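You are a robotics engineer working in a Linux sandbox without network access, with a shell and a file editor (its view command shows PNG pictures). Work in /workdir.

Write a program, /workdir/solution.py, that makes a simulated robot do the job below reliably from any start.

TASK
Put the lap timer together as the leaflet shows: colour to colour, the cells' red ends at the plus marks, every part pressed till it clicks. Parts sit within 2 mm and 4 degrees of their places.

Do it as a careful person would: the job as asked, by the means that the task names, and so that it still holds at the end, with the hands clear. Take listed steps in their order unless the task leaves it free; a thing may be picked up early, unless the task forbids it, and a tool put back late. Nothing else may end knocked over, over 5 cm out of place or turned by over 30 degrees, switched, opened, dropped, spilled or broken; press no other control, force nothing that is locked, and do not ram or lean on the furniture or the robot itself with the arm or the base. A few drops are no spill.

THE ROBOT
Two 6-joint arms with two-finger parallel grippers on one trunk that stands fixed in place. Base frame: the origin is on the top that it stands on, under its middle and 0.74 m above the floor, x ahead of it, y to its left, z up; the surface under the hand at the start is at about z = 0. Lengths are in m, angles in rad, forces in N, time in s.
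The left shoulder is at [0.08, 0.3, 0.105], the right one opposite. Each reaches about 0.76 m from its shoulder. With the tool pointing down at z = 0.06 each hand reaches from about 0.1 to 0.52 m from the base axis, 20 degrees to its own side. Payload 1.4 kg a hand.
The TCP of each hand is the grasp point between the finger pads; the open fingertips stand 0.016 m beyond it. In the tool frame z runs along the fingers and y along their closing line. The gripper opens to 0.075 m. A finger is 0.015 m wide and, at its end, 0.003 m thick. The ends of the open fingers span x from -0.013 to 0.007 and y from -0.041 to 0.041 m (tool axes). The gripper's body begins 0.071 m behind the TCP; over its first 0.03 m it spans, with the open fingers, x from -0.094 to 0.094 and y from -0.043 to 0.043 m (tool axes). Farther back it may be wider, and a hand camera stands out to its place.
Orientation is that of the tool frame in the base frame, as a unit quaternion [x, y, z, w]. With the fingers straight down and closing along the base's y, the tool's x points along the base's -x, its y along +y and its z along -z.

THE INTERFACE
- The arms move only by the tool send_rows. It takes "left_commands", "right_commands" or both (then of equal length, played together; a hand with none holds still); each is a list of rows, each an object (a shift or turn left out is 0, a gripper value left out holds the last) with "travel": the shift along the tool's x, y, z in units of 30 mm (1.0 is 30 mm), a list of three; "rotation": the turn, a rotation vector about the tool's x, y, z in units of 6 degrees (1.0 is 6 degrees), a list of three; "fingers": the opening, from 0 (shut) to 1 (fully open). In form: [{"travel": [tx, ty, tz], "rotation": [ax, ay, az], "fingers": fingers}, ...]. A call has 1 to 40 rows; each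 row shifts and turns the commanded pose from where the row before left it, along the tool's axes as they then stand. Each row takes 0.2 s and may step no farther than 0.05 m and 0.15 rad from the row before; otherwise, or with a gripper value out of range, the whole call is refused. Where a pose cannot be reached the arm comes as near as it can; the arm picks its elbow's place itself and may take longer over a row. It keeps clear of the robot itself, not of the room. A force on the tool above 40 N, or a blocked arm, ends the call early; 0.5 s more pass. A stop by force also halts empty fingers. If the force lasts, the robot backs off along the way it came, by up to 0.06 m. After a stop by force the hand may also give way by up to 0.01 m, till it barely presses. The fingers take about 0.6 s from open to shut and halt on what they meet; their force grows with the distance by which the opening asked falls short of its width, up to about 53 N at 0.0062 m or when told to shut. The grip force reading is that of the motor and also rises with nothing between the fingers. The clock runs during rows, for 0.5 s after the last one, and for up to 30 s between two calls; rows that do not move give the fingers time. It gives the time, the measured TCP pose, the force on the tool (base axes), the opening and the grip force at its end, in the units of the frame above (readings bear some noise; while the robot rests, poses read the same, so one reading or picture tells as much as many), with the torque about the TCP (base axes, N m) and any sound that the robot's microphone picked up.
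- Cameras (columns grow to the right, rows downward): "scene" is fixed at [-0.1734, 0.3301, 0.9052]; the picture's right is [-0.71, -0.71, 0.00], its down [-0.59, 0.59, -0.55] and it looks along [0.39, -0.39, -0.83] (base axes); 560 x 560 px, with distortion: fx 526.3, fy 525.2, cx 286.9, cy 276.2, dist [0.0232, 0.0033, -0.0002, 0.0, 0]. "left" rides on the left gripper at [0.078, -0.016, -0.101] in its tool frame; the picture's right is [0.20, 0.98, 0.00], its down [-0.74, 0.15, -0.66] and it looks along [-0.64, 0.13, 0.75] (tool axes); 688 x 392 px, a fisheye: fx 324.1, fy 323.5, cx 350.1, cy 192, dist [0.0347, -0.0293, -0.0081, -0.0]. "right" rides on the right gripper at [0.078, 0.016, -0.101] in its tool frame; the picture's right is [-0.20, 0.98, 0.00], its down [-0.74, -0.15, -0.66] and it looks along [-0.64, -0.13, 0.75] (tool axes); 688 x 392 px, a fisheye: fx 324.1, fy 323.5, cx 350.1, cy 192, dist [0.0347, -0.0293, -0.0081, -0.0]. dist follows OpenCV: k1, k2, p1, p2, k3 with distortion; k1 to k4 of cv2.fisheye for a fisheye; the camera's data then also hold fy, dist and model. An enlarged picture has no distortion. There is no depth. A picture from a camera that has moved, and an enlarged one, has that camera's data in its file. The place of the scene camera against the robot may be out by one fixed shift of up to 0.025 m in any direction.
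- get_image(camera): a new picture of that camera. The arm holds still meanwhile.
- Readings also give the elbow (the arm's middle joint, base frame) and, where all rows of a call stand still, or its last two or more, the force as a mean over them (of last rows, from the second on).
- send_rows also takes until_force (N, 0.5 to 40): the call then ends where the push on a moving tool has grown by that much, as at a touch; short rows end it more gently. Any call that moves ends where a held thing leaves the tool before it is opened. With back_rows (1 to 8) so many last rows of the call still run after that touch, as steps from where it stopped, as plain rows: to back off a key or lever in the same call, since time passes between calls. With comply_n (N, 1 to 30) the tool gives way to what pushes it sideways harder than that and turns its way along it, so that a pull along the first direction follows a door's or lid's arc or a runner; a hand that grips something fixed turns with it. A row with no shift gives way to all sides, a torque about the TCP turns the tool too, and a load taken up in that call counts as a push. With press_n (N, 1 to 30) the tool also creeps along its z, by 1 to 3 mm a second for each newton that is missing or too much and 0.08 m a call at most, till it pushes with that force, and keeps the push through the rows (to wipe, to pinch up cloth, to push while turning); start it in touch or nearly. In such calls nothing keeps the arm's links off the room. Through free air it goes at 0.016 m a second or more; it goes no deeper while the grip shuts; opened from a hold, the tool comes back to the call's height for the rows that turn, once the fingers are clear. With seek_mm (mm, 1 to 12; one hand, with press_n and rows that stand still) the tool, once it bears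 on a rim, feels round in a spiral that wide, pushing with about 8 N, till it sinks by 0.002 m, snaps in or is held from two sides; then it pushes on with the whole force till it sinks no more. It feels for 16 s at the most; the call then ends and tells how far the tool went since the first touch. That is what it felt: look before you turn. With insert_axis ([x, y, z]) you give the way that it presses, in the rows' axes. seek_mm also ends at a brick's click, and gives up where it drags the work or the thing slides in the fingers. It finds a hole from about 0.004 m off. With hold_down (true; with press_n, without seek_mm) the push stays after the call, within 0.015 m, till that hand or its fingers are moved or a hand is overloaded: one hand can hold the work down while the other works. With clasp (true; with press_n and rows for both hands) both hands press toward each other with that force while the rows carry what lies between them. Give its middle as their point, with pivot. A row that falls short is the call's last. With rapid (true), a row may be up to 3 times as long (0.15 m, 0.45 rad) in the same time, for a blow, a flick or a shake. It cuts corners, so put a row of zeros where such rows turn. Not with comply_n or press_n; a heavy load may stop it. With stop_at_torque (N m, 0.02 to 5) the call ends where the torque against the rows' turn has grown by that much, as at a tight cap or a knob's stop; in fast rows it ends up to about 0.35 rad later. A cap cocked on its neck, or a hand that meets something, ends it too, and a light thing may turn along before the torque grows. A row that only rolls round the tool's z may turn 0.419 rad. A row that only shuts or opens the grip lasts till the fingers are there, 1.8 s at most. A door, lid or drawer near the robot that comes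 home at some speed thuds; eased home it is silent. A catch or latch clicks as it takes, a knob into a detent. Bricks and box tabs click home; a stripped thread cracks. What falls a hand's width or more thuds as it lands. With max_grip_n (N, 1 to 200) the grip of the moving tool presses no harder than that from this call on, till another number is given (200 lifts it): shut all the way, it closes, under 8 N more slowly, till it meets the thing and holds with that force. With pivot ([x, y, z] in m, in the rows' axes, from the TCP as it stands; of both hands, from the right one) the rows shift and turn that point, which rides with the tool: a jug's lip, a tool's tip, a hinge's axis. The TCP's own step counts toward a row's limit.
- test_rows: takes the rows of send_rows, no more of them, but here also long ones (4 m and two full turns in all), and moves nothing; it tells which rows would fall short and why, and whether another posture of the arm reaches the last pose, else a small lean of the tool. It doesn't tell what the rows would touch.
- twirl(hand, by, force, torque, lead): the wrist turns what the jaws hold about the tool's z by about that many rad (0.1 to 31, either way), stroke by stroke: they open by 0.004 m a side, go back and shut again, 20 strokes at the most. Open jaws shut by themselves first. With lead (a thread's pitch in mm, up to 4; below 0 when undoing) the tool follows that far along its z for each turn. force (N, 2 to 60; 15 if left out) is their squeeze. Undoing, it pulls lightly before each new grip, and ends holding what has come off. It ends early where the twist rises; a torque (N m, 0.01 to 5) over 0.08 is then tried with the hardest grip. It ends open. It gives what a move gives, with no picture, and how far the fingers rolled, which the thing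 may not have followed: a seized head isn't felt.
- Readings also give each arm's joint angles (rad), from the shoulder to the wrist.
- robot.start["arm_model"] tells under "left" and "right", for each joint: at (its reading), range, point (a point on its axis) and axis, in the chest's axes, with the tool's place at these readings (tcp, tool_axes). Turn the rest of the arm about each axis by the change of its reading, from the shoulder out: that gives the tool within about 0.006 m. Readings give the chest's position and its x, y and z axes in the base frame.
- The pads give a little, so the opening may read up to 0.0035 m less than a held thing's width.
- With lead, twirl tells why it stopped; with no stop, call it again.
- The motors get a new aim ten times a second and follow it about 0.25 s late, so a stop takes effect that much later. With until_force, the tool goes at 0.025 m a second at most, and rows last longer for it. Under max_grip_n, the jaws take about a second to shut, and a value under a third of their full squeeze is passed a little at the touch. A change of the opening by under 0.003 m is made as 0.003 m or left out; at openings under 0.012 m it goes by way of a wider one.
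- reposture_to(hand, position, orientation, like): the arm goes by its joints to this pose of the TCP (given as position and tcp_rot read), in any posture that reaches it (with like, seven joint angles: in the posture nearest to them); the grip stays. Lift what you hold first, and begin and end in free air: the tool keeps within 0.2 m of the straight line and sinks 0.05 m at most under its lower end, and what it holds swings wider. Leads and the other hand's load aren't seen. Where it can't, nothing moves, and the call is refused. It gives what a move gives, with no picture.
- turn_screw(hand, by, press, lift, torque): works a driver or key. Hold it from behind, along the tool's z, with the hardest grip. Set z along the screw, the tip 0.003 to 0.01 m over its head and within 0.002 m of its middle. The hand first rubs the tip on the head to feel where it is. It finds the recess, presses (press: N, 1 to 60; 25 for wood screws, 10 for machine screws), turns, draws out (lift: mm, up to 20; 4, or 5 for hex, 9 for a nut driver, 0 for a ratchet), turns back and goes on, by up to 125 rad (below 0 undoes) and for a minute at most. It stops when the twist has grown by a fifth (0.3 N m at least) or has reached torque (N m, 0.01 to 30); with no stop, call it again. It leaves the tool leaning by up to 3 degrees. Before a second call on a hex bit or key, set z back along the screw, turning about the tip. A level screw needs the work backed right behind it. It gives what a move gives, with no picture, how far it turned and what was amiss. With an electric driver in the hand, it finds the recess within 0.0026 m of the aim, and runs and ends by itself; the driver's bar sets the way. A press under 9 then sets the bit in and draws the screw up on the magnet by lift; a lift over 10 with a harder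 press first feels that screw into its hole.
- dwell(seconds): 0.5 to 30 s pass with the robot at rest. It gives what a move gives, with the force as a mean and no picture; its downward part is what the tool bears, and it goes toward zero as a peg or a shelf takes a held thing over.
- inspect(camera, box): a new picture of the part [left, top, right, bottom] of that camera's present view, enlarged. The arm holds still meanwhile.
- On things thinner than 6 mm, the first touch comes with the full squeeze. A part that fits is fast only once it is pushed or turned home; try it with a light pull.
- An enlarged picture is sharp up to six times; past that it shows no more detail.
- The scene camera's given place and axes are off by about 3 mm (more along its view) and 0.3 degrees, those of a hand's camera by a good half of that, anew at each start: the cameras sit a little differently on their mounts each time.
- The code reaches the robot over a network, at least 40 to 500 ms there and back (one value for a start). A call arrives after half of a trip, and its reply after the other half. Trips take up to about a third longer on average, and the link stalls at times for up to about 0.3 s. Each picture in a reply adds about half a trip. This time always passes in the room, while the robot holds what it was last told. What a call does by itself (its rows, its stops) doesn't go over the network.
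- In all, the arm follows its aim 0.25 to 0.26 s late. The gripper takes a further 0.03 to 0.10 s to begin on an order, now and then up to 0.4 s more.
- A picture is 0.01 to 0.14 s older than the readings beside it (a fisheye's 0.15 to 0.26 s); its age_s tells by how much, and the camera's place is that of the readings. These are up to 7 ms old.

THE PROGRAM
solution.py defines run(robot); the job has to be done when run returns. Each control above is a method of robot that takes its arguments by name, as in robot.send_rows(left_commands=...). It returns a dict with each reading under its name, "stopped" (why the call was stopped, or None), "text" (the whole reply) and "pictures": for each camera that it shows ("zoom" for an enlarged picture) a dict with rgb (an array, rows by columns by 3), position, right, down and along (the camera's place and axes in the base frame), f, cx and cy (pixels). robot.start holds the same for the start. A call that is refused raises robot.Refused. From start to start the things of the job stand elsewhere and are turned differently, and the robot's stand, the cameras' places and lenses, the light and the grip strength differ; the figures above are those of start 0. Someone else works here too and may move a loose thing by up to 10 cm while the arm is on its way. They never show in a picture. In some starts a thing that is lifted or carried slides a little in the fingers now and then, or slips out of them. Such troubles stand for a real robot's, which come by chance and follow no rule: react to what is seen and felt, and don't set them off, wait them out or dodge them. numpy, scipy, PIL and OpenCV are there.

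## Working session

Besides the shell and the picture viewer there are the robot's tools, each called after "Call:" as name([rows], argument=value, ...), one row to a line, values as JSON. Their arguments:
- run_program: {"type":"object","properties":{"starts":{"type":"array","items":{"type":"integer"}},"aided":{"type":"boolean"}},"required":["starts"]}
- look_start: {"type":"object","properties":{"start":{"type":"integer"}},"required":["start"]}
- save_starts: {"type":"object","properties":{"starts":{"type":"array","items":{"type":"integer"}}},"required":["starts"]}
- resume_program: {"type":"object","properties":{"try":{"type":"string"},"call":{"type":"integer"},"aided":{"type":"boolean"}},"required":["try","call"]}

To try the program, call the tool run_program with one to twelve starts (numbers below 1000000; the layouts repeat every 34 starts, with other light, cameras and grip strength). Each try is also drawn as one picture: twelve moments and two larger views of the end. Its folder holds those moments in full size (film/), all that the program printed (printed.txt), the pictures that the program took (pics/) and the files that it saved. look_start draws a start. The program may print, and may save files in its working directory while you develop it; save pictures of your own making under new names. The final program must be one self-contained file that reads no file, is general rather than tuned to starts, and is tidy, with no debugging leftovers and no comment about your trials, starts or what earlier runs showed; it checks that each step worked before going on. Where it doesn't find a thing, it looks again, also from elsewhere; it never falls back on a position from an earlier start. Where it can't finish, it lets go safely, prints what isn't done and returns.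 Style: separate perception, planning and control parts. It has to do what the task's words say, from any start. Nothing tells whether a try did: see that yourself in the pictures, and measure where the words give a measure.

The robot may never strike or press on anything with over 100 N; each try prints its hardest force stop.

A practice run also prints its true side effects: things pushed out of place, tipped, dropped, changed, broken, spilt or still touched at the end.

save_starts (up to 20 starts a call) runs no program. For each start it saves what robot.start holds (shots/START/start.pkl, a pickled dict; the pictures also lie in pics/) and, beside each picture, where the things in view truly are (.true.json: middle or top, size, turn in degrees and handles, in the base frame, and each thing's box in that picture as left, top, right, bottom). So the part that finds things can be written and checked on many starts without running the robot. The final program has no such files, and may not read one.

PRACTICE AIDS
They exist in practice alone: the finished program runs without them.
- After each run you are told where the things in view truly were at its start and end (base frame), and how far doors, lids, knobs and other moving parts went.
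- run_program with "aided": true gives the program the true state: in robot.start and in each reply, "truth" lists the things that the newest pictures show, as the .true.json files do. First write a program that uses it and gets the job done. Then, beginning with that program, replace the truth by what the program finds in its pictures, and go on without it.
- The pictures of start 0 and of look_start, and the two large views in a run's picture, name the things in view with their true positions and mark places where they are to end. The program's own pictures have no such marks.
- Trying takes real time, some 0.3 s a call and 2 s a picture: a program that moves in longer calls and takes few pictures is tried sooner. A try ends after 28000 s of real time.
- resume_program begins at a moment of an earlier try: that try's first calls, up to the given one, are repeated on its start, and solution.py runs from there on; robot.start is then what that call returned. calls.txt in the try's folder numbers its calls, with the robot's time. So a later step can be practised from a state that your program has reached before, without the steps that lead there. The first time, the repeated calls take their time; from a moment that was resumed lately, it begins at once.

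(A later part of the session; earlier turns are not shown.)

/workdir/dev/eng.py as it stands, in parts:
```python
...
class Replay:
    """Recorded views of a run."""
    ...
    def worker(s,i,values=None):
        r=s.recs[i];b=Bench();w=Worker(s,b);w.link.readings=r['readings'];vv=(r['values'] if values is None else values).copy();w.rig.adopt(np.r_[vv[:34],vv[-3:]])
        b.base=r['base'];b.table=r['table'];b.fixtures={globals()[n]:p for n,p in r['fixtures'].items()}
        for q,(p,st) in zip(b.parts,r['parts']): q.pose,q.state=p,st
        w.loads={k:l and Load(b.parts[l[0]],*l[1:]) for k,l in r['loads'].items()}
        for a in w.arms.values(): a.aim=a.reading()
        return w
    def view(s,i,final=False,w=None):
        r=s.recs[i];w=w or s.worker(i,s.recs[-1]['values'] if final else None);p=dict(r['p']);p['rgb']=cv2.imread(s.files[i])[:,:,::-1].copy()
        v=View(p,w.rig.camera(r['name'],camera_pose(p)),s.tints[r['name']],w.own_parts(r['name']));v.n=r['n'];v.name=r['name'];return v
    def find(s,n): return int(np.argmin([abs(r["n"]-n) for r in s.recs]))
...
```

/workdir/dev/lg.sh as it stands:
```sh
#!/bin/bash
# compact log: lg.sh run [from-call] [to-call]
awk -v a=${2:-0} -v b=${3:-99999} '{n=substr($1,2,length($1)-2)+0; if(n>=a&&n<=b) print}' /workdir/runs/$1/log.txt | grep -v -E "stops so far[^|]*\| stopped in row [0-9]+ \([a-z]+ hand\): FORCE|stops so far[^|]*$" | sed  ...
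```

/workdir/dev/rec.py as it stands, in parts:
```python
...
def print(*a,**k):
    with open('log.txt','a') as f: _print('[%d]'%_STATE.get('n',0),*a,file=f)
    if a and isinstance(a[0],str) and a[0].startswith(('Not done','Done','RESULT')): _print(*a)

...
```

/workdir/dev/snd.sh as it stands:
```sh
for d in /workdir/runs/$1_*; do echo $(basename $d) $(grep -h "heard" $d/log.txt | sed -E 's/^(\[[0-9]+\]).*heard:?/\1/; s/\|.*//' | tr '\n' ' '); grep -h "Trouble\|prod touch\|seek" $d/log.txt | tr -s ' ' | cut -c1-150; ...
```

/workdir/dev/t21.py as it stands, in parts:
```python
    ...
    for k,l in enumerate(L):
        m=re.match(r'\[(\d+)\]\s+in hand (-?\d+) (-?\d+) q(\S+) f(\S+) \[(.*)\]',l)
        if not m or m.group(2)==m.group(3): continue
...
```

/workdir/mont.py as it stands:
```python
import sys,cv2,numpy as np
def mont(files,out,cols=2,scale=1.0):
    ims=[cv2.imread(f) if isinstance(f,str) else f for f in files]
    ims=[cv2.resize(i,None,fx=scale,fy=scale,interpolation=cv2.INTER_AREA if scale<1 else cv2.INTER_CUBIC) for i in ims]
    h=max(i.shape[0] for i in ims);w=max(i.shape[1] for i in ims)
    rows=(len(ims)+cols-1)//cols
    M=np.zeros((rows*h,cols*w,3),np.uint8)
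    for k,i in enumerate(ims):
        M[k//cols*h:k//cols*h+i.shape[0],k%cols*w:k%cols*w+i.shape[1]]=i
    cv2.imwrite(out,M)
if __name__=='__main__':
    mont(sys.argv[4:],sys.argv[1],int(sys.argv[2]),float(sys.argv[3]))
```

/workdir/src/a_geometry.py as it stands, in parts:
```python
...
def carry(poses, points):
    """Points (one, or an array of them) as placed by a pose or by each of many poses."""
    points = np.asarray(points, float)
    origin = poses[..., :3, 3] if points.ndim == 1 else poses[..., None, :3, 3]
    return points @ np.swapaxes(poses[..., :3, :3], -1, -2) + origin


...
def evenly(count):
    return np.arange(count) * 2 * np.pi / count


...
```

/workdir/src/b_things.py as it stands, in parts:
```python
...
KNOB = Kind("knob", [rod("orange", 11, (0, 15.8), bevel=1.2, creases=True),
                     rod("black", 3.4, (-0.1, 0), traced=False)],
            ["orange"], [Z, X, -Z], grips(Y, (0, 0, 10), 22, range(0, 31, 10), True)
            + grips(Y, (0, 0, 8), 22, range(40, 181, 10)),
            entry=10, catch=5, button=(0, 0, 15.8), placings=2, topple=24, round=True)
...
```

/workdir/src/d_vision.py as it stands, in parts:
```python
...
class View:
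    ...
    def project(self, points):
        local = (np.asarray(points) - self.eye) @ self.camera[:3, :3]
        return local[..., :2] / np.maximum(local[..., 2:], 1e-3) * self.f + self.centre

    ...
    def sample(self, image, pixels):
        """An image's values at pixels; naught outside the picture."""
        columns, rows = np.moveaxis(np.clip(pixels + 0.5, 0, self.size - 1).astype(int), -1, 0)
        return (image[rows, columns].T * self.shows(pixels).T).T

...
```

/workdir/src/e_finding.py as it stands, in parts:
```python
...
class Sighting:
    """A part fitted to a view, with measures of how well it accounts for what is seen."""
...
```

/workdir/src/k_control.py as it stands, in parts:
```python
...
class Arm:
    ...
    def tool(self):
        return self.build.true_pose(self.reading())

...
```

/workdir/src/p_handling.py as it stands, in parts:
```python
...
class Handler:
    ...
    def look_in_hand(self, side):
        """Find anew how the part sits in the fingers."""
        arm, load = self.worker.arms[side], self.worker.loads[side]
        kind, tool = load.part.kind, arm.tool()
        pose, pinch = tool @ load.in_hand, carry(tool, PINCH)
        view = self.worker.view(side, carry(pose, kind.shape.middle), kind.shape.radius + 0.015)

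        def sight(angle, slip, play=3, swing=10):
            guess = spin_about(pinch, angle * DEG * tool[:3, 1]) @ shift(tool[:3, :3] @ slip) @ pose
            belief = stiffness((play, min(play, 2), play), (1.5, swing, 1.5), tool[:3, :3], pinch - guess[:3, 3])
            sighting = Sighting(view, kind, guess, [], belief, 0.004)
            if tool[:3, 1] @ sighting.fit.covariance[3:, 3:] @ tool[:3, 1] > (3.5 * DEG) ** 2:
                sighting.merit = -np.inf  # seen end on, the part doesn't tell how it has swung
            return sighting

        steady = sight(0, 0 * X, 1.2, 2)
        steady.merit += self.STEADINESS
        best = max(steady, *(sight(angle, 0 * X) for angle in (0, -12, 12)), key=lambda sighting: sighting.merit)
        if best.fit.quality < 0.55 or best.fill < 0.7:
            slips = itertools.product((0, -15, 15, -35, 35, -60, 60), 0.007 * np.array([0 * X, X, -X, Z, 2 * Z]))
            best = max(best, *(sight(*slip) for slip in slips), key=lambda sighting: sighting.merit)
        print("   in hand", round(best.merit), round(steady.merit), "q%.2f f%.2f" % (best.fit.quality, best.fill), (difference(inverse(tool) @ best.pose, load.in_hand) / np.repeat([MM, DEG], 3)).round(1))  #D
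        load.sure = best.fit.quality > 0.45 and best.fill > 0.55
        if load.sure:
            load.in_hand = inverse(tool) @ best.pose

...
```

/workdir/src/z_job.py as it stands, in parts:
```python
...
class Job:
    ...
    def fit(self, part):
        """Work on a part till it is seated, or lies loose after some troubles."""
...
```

```bash
cd /workdir && W=190 dev/lg.sh 025_start25 843 1041; cat dev/sh.py
```

```text
[844] == knob loose t 1626 cpu 304
[850] examine knob [290, 280, 277, -45, -45, -88, -84] q0.88 f0.57 None
[851] Trouble: the knob is not where it was seen
[851] == knob loose t 1638 cpu 306
[854] found [('knob', [430.0, -284.0, 8.0])] lost []
[854] == knob loose t 1643 cpu 308
[857] examine knob [288, 291, 295, -25, -25, -77, -78] q0.86 f0.60 [-1.4 -1.8 0.7 -0.8 0.1 -0.3]
[857] take knob right cost 0.7 tool [0.425 -0.28 0.018] [0.513 0.004 -0.858] w 0.022 0.036
[865] sank [1.1 -0.1 1.5 -0.1 0.2 0.] width 0.0204
[867] in hand 120 120 q0.67 f0.42 [-1. -0.3 -1.1 0.3 -0.4 0.1]
[867] == knob held t 1661 cpu 313
[871] set down right cost 3.6 tool [0.433 -0.206 0.019] [0.499 0.004 -0.866] up [0. 0. 1.]
[874] == knob loose t 1684 cpu 315
[878] examine knob [266, 257, 242, -66, 238, -65, -111] q0.88 f0.51 None
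[879] Trouble: the knob is not where it was seen
[879] == knob loose t 1693 cpu 317
[882] found [('knob', [433.0, -200.0, 8.0])] lost []
[882] == knob loose t 1698 cpu 318
[885] examine knob [232, 225, 236, -101, -66, -124, -128] q0.86 f0.49 None
[886] Trouble: the knob is not where it was seen
[886] == knob loose t 1702 cpu 320
[889] found [('knob', [432.0, -200.0, 8.0])] lost []
[889] == knob loose t 1708 cpu 321
[892] examine knob [288, 269, 281, -82, -83, -89, -91] q0.91 f0.60 None
[893] Trouble: the knob is not where it was seen
[893] == knob loose t 1713 cpu 324
[896] found [('knob', [433.0, -200.0, 8.0])] lost []
[896] == knob loose t 1720 cpu 325
[899] examine knob [274, 243, 268, -99, -99, -106, -106] q0.90 f0.54 None
[900] Trouble: the knob is not where it was seen
[900] == knob loose t 1724 cpu 327
[923] found [('knob', [433.0, -200.0, 8.0])] lost []
[923] == knob loose t 1768 cpu 333
[926] examine knob [249, 249, 259, -55, -54, -96, -95] q0.90 f0.55 None
[927] Trouble: the knob is not where it was seen
[927] == knob loose t 1773 cpu 336
[930] found [('knob', [432.0, -200.0, 8.0])] lost []
[930] == knob loose t 1778 cpu 337
[933] examine knob [281, 277, 289, -71, -70, -68, -69] q0.87 f0.59 None
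[934] Trouble: the knob is not where it was seen
[934] == knob loose t 1782 cpu 339
[937] found [('knob', [432.0, -200.0, 8.0])] lost []
[937] == knob loose t 1788 cpu 341
[940] examine knob [214, 216] q0.88 f0.40 None
[941] Trouble: the knob is not where it was seen
[941] == knob loose t 1798 cpu 342
[980] found [('knob', [431.0, -201.0, 8.0])] lost []
[980] == knob loose t 1876 cpu 353
[983] examine knob [560, 564, 563, 374, 387, 373, 372] q0.95 f0.96 [0. 1.7 1.5 -0.8 -1.9 -1.3]
[983] take knob right cost 1.3 tool [0.43 -0.199 0.02] [-0.372 -0.011 -0.928] w 0.022 0.036
[991] sank [0. -0.2 0.4 -0.2 -0.2 -0.3] width 0.0206
[993] in hand 321 321 q0.65 f0.82 [-0.1 -0.3 -0.6 0.1 -0.5 -0.]
[993] == knob held t 1895 cpu 356
[996] seat knob right cost 0.9 tool [0.26 0.128 0.066] [-0.337 -0. -0.942] w 0.022 0.036
[997] in hand 186 186 q0.54 f0.65 [1.1 0.8 0. -0.4 0.9 0.2]
[998] timer 0.92 440 [-1.8 1.5 0.4 0.1 0.3 -0.] [0.09 0.16 0.13 0.1 0.15 0.07]
[998] off by [0.3 -4.8 0.9 -1.2 0. 0.]
[1000] timer 0.93 448 [-1.7 1.3 0.6 0.1 0.3 -0.1] [0.09 0.16 0.13 0.1 0.15 0.07]
[1000] off by [-0. -1.1 0.3 -0.2 0.2 0.]
[1004] above [-0.1 -0.1 11.4 -0.1 -0. -0.2]
[1005] touch [-0.6 0.5 10.8 0.1 0.1 -0.3] False
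[1007] send_rows: the right tool went since the first touch: [-0.0003, 0.0001, 0.0]
[1007] seek [-0.3 0.1 8.8 1. -0.9 -0.7] False
[1007] Trouble: the knob did not go into its seat
[1009] == knob held t 1937 cpu 361
[1013] seat knob right cost 1.0 tool [0.26 0.128 0.066] [-0.352 -0.008 -0.936] w 0.022 0.036
[1014] in hand 177 177 q0.52 f0.65 [0. -0.2 -0.3 -0. 0.6 0.]
[1015] timer 0.95 443 [0.1 -0. 0.4 0.1 0.3 -0.3] [0.09 0.16 0.13 0.1 0.15 0.07]
[1015] off by [-1.2 -0.5 -0. -0.8 -0.2 0.]
[1019] above [0.5 1.2 12.6 0.2 0.1 -0.3]
[1020] touch [0.2 1.1 12.5 0.2 0.1 -0.3] False
[1022] send_rows: the right tool went since the first touch: [-0.0003, 0.0004, 0.0]
[1022] seek [-0.9 2.1 9.6 1. -0.8 -0.8] False
[1022] Trouble: the knob did not go into its seat
[1024] == knob held t 1973 cpu 366
[1028] seat knob right cost 1.1 tool [0.26 0.128 0.066] [-0.362 -0.009 -0.932] w 0.022 0.036
[1029] in hand 178 178 q0.53 f0.65 [-0.1 -0.1 -0.2 -0. 0.2 0.]
[1030] timer 0.94 439 [-0.2 0.4 0.7 0.1 0.3 -0.2] [0.09 0.16 0.13 0.1 0.15 0.07]
[1030] off by [-0.7 -1.6 -2.9 -0.3 0. 0.]
[1034] above [0.4 -0. 13.3 -0. 0.1 -0.2]
[1035] touch [0.2 -1.2 2.1 -0.3 0.3 -0.1] False
[1036] press 10 [-0. -1.9 2.3 0.2 0.1 -0.2] False
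[1037] send_rows: heard: snap | stopped in row 4 (right hand): FORCE
[1037] press 16 [-0.7 -1.1 0.5 0.1 0.3 0.2] True
[1041] RESULT [] troubles 16 cpu 372
# show recorded views with the recorded state drawn: sh.py run n1 n2 ... [size]
exec(open('/workdir/dev/eng.py').read())
args=sys.argv[1:];size=600;plain='plain' in args;args=[a for a in args if a!='plain']
if args[-1].startswith('s'): size=int(args.pop()[1:])
ims=[];R=None
for a in args:
    if 'start' in a: R=Replay(a);continue
    i=R.find(int(a));[R.view(j) for j in range(max(0,i-8),i)];w=R.worker(i);v=R.view(i,w=w);s=size/v.size[0];im=canvas(v,s)
    if not plain:
        for sh,p in w.bench.things(): draw(im,v,sh,p,s,others=[t for t in w.bench.things() if t[0] is not sh])
        for k,l in w.loads.items():
            if l: draw(im,v,l.part.kind.shape,w.arms[k].tool()@l.in_hand,s)
    ims.append(label(im,a+' '+v.name))
n=min(len(ims),max(1,1900//size));ims+=[ims[0]*0]*(-len(ims)%n)
cv2.imwrite('/workdir/v/sh.png',np.vstack([np.hstack(ims[k:k+n]) for k in range(0,len(ims),n)]))
```

```bash
cd /workdir && python dev/sh.py 025_start25 850 885 940 983 997 1006 plain s500; cat dev/eng.py
```

```text
import sys,glob,os,pickle,json,time
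sys.path.insert(0,'/workdir')
for _f in sorted(glob.glob('/workdir/src/[a-y]_*.py')): exec(compile(open(_f).read(),_f,'exec'))
from mont import mont
np.set_printoptions(suppress=True,linewidth=160,precision=3)
def cam_of(p):
    R=np.array([p['right'],p['down'],p['along']]).T
    u,_,v=np.linalg.svd(R);return pose_of(u@v,p['position'])
def tcp_of(last,h): return pose_of(Rotation.from_quat(last[h+'_tcp_rot']).as_matrix(),last[h+'_position'])
def loadrun(d):
    d='/workdir/runs/'+d
    L=pickle.load(open(d+'/log.pkl','rb'));F=sorted(f for f in glob.glob(d+'/pics/*.png') if not os.path.basename(f).startswith('000'))
    assert len(L)==len(F),(len(L),len(F))
    for l,f in zip(L,F): l['p']['rgb']=cv2.imread(f)[:,:,::-1].copy();l['file']=f
    return L
def gains_of(d,c): return white_balance(cv2.imread(f'/workdir/runs/{d}/pics/000_{c}.png')[:,:,::-1])
def canvas(view,s=1):
    im=np.clip(view.rgb*255,0,255).astype(np.uint8)[:,:,::-1].copy()
    return cv2.resize(im,None,fx=s,fy=s,interpolation=cv2.INTER_CUBIC) if s!=1 else im
def draw(im,view,shape,pose,s=1,col=None,others=(),count=400):
    o=Outline(view,shape,pose,others,count)
    if len(o.points)==0: return im
    px,_=o.place(pose);f,n,w=o.match(pose,3)
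    for p,ww,cr in zip(px,w,o.crease):
        cv2.circle(im,tuple((((p+.5)*s-.5)*16).astype(int).tolist()),int(16*1.0),col or ((255,255,0) if ww>.3 else (255,0,255)),-1,cv2.LINE_AA,4)
    return im
class Replay:
    """Recorded views of a run."""
    def __init__(s,d):
        s.d=d=d if d.startswith('/') else '/workdir/runs/'+d;s.start=pickle.load(open(d+'/start.pkl','rb'));s.recs=[]
        with open(d+'/views.pkl','rb') as f:
            while True:
                try: s.recs.append(pickle.load(f))
                except EOFError: break
        s.files=sorted(glob.glob(d+'/pics/*_zoom.png'),key=lambda f:int(os.path.basename(f).split('_')[0]))
        s.tints={c:[] for c in('scene','left','right')};s.layout=int(d.split('start')[-1])%34
    def worker(s,i,values=None):
        r=s.recs[i];b=Bench();w=Worker(s,b);w.link.readings=r['readings'];vv=(r['values'] if values is None else values).copy();w.rig.adopt(np.r_[vv[:34],vv[-3:]])
        b.base=r['base'];b.table=r['table'];b.fixtures={globals()[n]:p for n,p in r['fixtures'].items()}
        for q,(p,st) in zip(b.parts,r['parts']): q.pose,q.state=p,st
        w.loads={k:l and Load(b.parts[l[0]],*l[1:]) for k,l in r['loads'].items()}
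        for a in w.arms.values(): a.aim=a.reading()
        return w
    def view(s,i,final=False,w=None):
        r=s.recs[i];w=w or s.worker(i,s.recs[-1]['values'] if final else None);p=dict(r['p']);p['rgb']=cv2.imread(s.files[i])[:,:,::-1].copy()
        v=View(p,w.rig.camera(r['name'],camera_pose(p)),s.tints[r['name']],w.own_parts(r['name']));v.n=r['n'];v.name=r['name'];return v
    def find(s,n): return int(np.argmin([abs(r["n"]-n) for r in s.recs]))
def label(im,t,y=16,sc=.55):
    cv2.putText(im,t,(3,y),0,sc,(0,0,0),4,cv2.LINE_AA);cv2.putText(im,t,(3,y),0,sc,(255,255,255),1,cv2.LINE_AA);return im
def small(im,n): return cv2.resize(im,(n,n),interpolation=cv2.INTER_AREA)
```

View /workdir/v/sh.png

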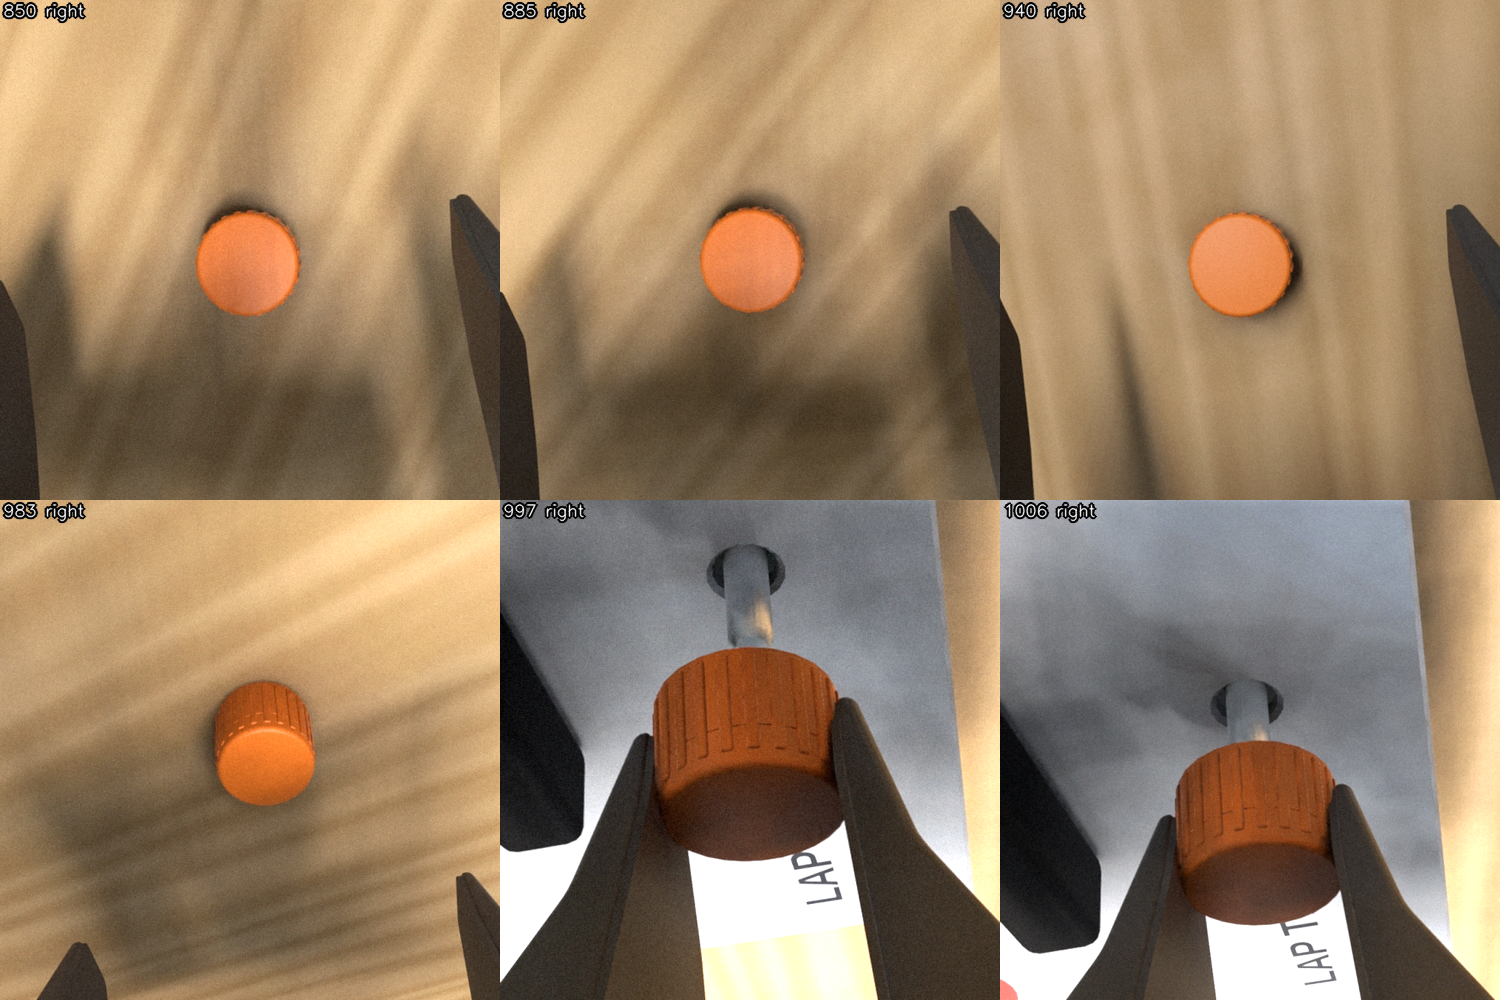

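```bash
cd /workdir && grep -h -A0 "since the first touch" runs/02[2-5]*/log.txt | sed -e 's/stops so far[^|]*| //' | cut -c1-330 | head -40; cat > dev/t22.py <<'E'
exec(open('/workdir/dev/eng.py').read())
import re
for d in sorted(glob.glob('/workdir/runs/02[3-5]_*')):
    R=Replay(d);log=open(d+'/log.txt').read()
    ns=[int(m.group(1)) for m in re.finditer(r'\[(\d+)\]\s+examine knob',log)]
    k=[m for m in re.finditer(r'\[(\d+)\] == knob',log)]
    if not k: continue
    hs=[int(m.group(1)) for m in re.finditer(r'\[(\d+)\]\s+in hand',log) if int(m.group(1))>int(k[0].group(1))]
    for n in ns[:2]+hs[:3]:
        i=R.find(n);[R.view(j) for j in range(max(0,i-8),i)];w=R.worker(i);v=R.view(i,w=w)
        l=next((l for l in w.loads.values() if l),None)
        pose=w.arms[v.name].tool()@l.in_hand if l else w.bench.parts[-1].pose
        if pose is None: continue
        s=Sighting(v,KNOB,pose,[])
        top=carry(s.pose,[(r*np.cos(a),r*np.sin(a),0.0158) for r in (0.002,0.005,0.008) for a in evenly(12)])
        hsv=v.sample(v.hsv(),v.project(top))
        print(os.path.basename(d),n,'held' if l else 'lies','q%.2f f%.2f'%(s.fit.quality,s.fill),'up %.1f'%s.pose[2,2],np.percentile(hsv,[10,50,90],axis=0).T.round(2).tolist() and ' '.join('%s'%np.percentile(hsv[:,c],[10,50,90]).round(2) for c in range(3)))
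E
python dev/t22.py
```

```text
[217]    send_rows: the left tool went since the first touch: [-0.0015, -0.001, 0.0]
--
[282]    send_rows: the left tool went since the first touch: [0.0006, 0.001, 0.0]
--
[736]    send_rows: the right tool went since the first touch: [0.0001, 0.0005, -0.0001]
--
[801]    send_rows: the right tool went since the first touch: [-0.0008, 0.0009, 0.0005]
--
[1075]    send_rows: the right tool went since the first touch: [0.0001, 0.0, 0.0]
--
[1209]    send_rows: the right tool went since the first touch: [0.0001, 0.0001, 0.0]
--
[209]    send_rows: the left tool went since the first touch: [-0.0015, -0.0001, 0.0004]
--
[502]    send_rows: the right tool went since the first touch: [0.0002, 0.0002, 0.0001]
--
[686]    send_rows: the right tool went since the first touch: [0.0001, -0.0003, 0.0]
--
[501]    send_rows: the left tool went since the first touch: [-0.0003, 0.0001, 0.0]
--
[276]    send_rows: the left tool went since the first touch: [0.0001, 0.0003, -0.0001]
--
[487]    send_rows: the left tool went since the first touch: [0.0, 0.0003, 0.0001]
--
[871]    send_rows: the left tool went since the first touch: [-0.0003, 0.0001, 0.0]
--
[440]    send_rows: the left tool went since the first touch: [0.0007, 0.0017, -0.005] | heard: snap | stopped in row 2 (left hand): it sank and bears again, or is held from two sides; the commanded pose is now the measured one
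--
[503]    send_rows: the right tool went since the first touch: [0.0007, 0.0005, -0.0002]
--
[796]    send_rows: the right tool went since the first touch: [0.0014, -0.0015, -0.01] | heard: snap | stopped in row 2 (right hand): it sank and bears again, or is held from two sides; the commanded pose is now the measured one
--
[193]    send_rows: the left tool went since the first touch: [-0.0002, 0.0004, -0.0004]
--
[520]    send_rows: the right tool went since the first touch: [-0.0001, -0.0002, -0.0002]
--
[480]    send_rows: the left tool went since the first touch: [-0.0003, 0.0002, 0.0001]
--
[608]    send_rows: the left tool went since the first touch: [0.0014, -0.0005, -0.001] | heard: snap | stopped in row 2 (left hand): it sank and bears again, or is held from two sides; the commanded pose is now the measured one
--
023_start10 831 lies q0.89 f0.96 up 1.0 [24.57 25.38 25.73] [0.78 0.8  0.81] [0.83 0.86 0.9 ]
023_start10 841 held q0.74 f0.93 up 1.0 [23.85 25.55 26.73] [0.8  0.83 0.85] [0.53 0.67 0.91]
023_start10 845 held q0.78 f0.92 up 1.0 [21.3  21.89 22.45] [0.79 0.82 0.85] [0.55 0.76 0.91]
023_start16 804 lies q0.95 f0.97 up 1.0 [22.01 22.45 22.99] [0.76 0.79 0.81] [0.96 1.02 1.1 ]
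023_start16 814 held q0.78 f0.93 up 1.0 [21.87 22.23 22.77] [0.77 0.8  0.82] [0.57 0.79 1.01]
023_start16 818 held q0.79 f0.91 up 1.0 [21.82 22.4  23.4 ] [0.78 0.8  0.85] [0.49 0.7  0.92]
024_start17 846 lies q0.66 f0.94 up 0.0 [21.73 22.28 22.73] [0.81 0.87 0.89] [0.36 0.41 0.55]
024_start17 849 lies q0.95 f0.97 up 1.0 [22.26 22.55 22.74] [0.77 0.79 0.79] [0.61 0.72 0.79]
024_start17 859 held q0.59 f0.73 up 1.0 [19.43 20.56 22.28] [0.51 0.61 0.77] [0.27 0.31 0.61]
024_start17 863 held q0.79 f0.90 up 1.0 [21.41 22.71 23.84] [0.77 0.81 0.85] [0.25 0.35 0.51]
024_start17 878 held q0.73 f0.90 up 1.0 [21.37 22.76 23.75] [0.76 0.81 0.85] [0.27 0.37 0.55]
024_start18 739 lies q0.05 f0.45 up 1.0 [22.46 23.33 32.96] [0.41 0.71 0.75] [0.41 0.79 0.87]
024_start18 767 lies q0.77 f0.89 up 1.0 [20.28 21.52 22.75] [0.68 0.74 0.78] [0.7  0.78 0.84]
024_start18 749 held q0.66 f0.83 up 1.0 [21.1  21.63 22.22] [0.68 0.71 0.74] [0.66 0.75 0.83]
024_start18 754 held q0.76 f0.18 up 1.0 [19.09 19.85 20.68] [0.57 0.58 0.6 ] [1.39 1.56 1.64]
024_start18 777 held q0.82 f0.82 up 1.0 [20.26 20.72 21.37] [0.68 0.71 0.74] [0.61 0.93 1.15]
024_start21 754 lies q0.94 f0.95 up 1.0 [24.47 24.73 24.98] [0.76 0.78 0.79] [1.03 1.07 1.1 ]
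024_start21 774 lies q0.78 f0.91 up 1.0 [25.23 26.01 26.55] [0.75 0.77 0.78] [0.81 0.84 0.89]
024_start21 764 held q0.68 f0.90 up 1.0 [23.71 24.34 25.54] [0.76 0.81 0.82] [0.4  0.73 0.93]
024_start21 784 held q0.79 f0.93 up 1.0 [24.21 25.81 26.49] [0.73 0.79 0.83] [0.3  0.36 0.51]
024_start21 788 held q0.68 f0.87 up 1.0 [22.65 23.93 24.83] [0.82 0.88 0.9 ] [0.35 0.55 0.75]
024_start22 779 lies q0.83 f0.81 up 1.0 [20.92 21.46 21.84] [0.68 0.72 0.74] [0.74 0.83 0.92]
024_start22 789 held q0.68 f0.87 up 1.0 [20.14 23.16 24.23] [0.73 0.84 0.89] [0.3  0.46 0.85]
024_start22 793 held q0.63 f0.82 up 1.0 [21.07 23.26 24.48] [0.78 0.89 0.92] [0.23 0.35 0.54]
025_start24 827 lies q0.83 f0.96 up 1.0 [22.91 23.36 23.77] [0.76 0.78 0.8 ] [0.78 0.83 0.9 ]
025_start24 837 held q0.65 f0.83 up 1.0 [20.69 23.59 24.32] [0.65 0.79 0.82] [0.39 0.75 1.02]
025_start24 841 held q0.70 f0.90 up 1.0 [20.55 21.6  22.31] [0.72 0.78 0.81] [0.47 0.66 0.9 ]
025_start25 850 lies q0.86 f0.54 up 1.0 [19.6  20.61 21.43] [0.6  0.65 0.7 ] [0.83 0.92 0.99]
025_start25 857 lies q0.85 f0.58 up 1.0 [20.   20.51 21.63] [0.62 0.65 0.7 ] [0.84 0.92 0.98]
025_start25 867 held q0.69 f0.40 up 1.0 [18.22 20.16 21.58] [0.56 0.62 0.68] [0.73 0.86 1.01]
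025_start25 993 held q0.69 f0.82 up 1.0 [20.93 22.33 23.94] [0.64 0.71 0.78] [0.35 0.43 0.48]
025_start25 997 held q0.53 f0.65 up 1.0 [15.95 18.55 20.86] [0.46 0.53 0.68] [0.24 0.29 0.33]
025_start26 805 lies q0.94 f0.96 up 1.0 [23.04 23.43 23.71] [0.74 0.78 0.8 ] [0.91 1.02 1.07]
025_start26 815 held q0.82 f0.94 up 1.0 [22.93 23.84 25.48] [0.79 0.82 0.88] [0.43 0.71 1.04]
025_start26 819 held q0.72 f0.88 up 1.0 [21.76 23.72 24.63] [0.82 0.89 0.91] [0.28 0.51 0.7 ]
025_start27 742 lies q0.86 f0.96 up 1.0 [24.78 25.41 25.92] [0.81 0.82 0.83] [0.68 0.72 0.76]
025_start27 752 held q0.83 f0.95 up 1.0 [22.61 24.47 25.41] [0.82 0.85 0.87] [0.29 0.51 0.83]
025_start27 756 held q0.45 f0.56 up 1.0 [20.06 20.41 21.42] [0.63 0.68 0.75] [1.01 1.37 1.64]
025_start27 766 held q0.52 f0.99 up 1.0 [22.25 22.58 22.93] [0.75 0.78 0.83] [0.97 1.19 1.34]
025_start28 779 lies q0.75 f0.73 up 1.0 [21.31 21.69 22.01] [0.66 0.71 0.72] [0.78 0.91 1.03]
025_start28 789 held q0.56 f0.83 up 1.0 [19.58 22.77 24.31] [0.74 0.84 0.91] [0.21 0.3  0.77]
025_start28 793 held q0.68 f0.85 up 1.0 [21.51 23.87 24.71] [0.82 0.9  0.92] [0.26 0.37 0.57]
```

```bash
cd /workdir && for n in 589 826 1007 1022; do grep -E -B1 -A1 "^$n[ :.]" runs/025_start25/calls.txt | cut -c1-260; echo; done; grep -E -B1 -A1 "^713[ :.]" runs/025_start26/calls.txt | cut -c1-260; cat dev/rec.py
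```

```text
588 1160.4 s inspect
589 1178.0 s send_rows
590 1179.6 s send_rows

825 1584.6 s inspect
826 1602.2 s send_rows
827 1603.5 s send_rows

1006 1915.6 s inspect
1007 1933.2 s send_rows
1008 1934.6 s send_rows

1021 1951.7 s inspect
1022 1969.2 s send_rows
1023 1970.7 s send_rows

712 1454.6 s inspect
713 1472.2 s send_rows
714 1473.6 s send_rows
# executed in the namespace of the program: records views, prints calls
import pickle as _pk,time as _time,os as _os,json as _json
_LOG=[];_STATE={}
import re as _re,builtins as _b
_print=_b.print
def print(*a,**k):
    with open('log.txt','a') as f: _print('[%d]'%_STATE.get('n',0),*a,file=f)
    if a and isinstance(a[0],str) and a[0].startswith(('Not done','Done','RESULT')): _print(*a)

def _clean(r): return {k:v for k,v in r.items() if k not in('pictures','truth','arm_model','text')}
def _shp(s):
    return s
_call=Link.call
def _rec_call(self,control,**a):
    r=_call(self,control,**a);_STATE['n']=_STATE.get('n',0)+1;_STATE['last']=r
    extra=[l for l in r['text'].splitlines() if not l.startswith(('time_s','left_','right_','chest','left joints','right joints','truth','every row','head pan','stops so far','{','[',' ')) and control not in('inspect','get_image')]
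    extra=[e.replace('the force on the tool changed by as much as was asked','FORCE').split('; the commanded pose now')[0] for e in extra];extra=[e for e in extra if not (e.endswith('FORCE') and len(extra)==1)]
    if extra: print('   %s: %s'%(control,' | '.join(_re.sub(r'(, \d+){3,}','..',e)[:200] for e in extra[:4])))
    return r
Link.call=_rec_call
_view=Worker.view
def _rec_view(self,name,middle,radius):
    v=_view(self,name,middle,radius);r=_STATE['last'];p=r['pictures']['zoom']
    v.n=_STATE['n']
    rec=dict(n=v.n,name=name,p={k:x for k,x in p.items() if k!='rgb'},readings=_clean(self.link.readings),values=self.rig.values.copy(),truth=r.get('truth'),middle=np.array(middle),radius=radius,
      tag=_STATE.get('tag'),base=self.bench.base,table=self.bench.table,fixtures={n:self.bench.fixtures[globals()[n]] for n in('LEAFLET','PEG_BLOCK','CELL_REST') if globals()[n] in self.bench.fixtures},
      parts=[(q.pose,q.state) for q in self.bench.parts],loads={s:l and (self.bench.parts.index(l.part),l.in_hand,l.width) for s,l in self.loads.items()})
    with open('views.pkl','ab') as f: _pk.dump(rec,f)
    return v
Worker.view=_rec_view
def save_start(robot):
    _pk.dump({k:v for k,v in robot.start.items()},open('start.pkl','wb'))

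_NAMED={}
def _named():
    if not _NAMED:
        for n in('BASE','LEAFLET','PEG_BLOCK','CELL_REST'): _NAMED[n]=globals()[n]
        for k in SMALL_KINDS+[LID]: _NAMED[k.name]=k;_NAMED[k.name+' shape']=k.shape
    return _NAMED
def checkpoint(job,robot):
    ids={id(v):k for k,v in _named().items()};ids[id(robot)]='robot'
    class P(_pk.Pickler):
        def persistent_id(s,o): return ids.get(id(o)) or ('class:'+o.__name__ if isinstance(o,type) and globals().get(o.__name__) is o and o.__module__==Bench.__module__ else None)
    _os.makedirs('ck',exist_ok=True)
    with open('ck/%d.pkl'%_STATE['n'],'wb') as f: P(f).dump((job,_pk.load(open('start.pkl','rb'))))
def restore(path,robot):
    class U(_pk.Unpickler):
        def persistent_load(s,k): return robot if k=='robot' else globals()[k[6:]] if k.startswith('class:') else _named()[k]
    job,start=U(open(path,'rb')).load();_pk.dump(start,open('start.pkl','wb'));_STATE['n']=int(_os.path.basename(path)[:-4]);return job
```

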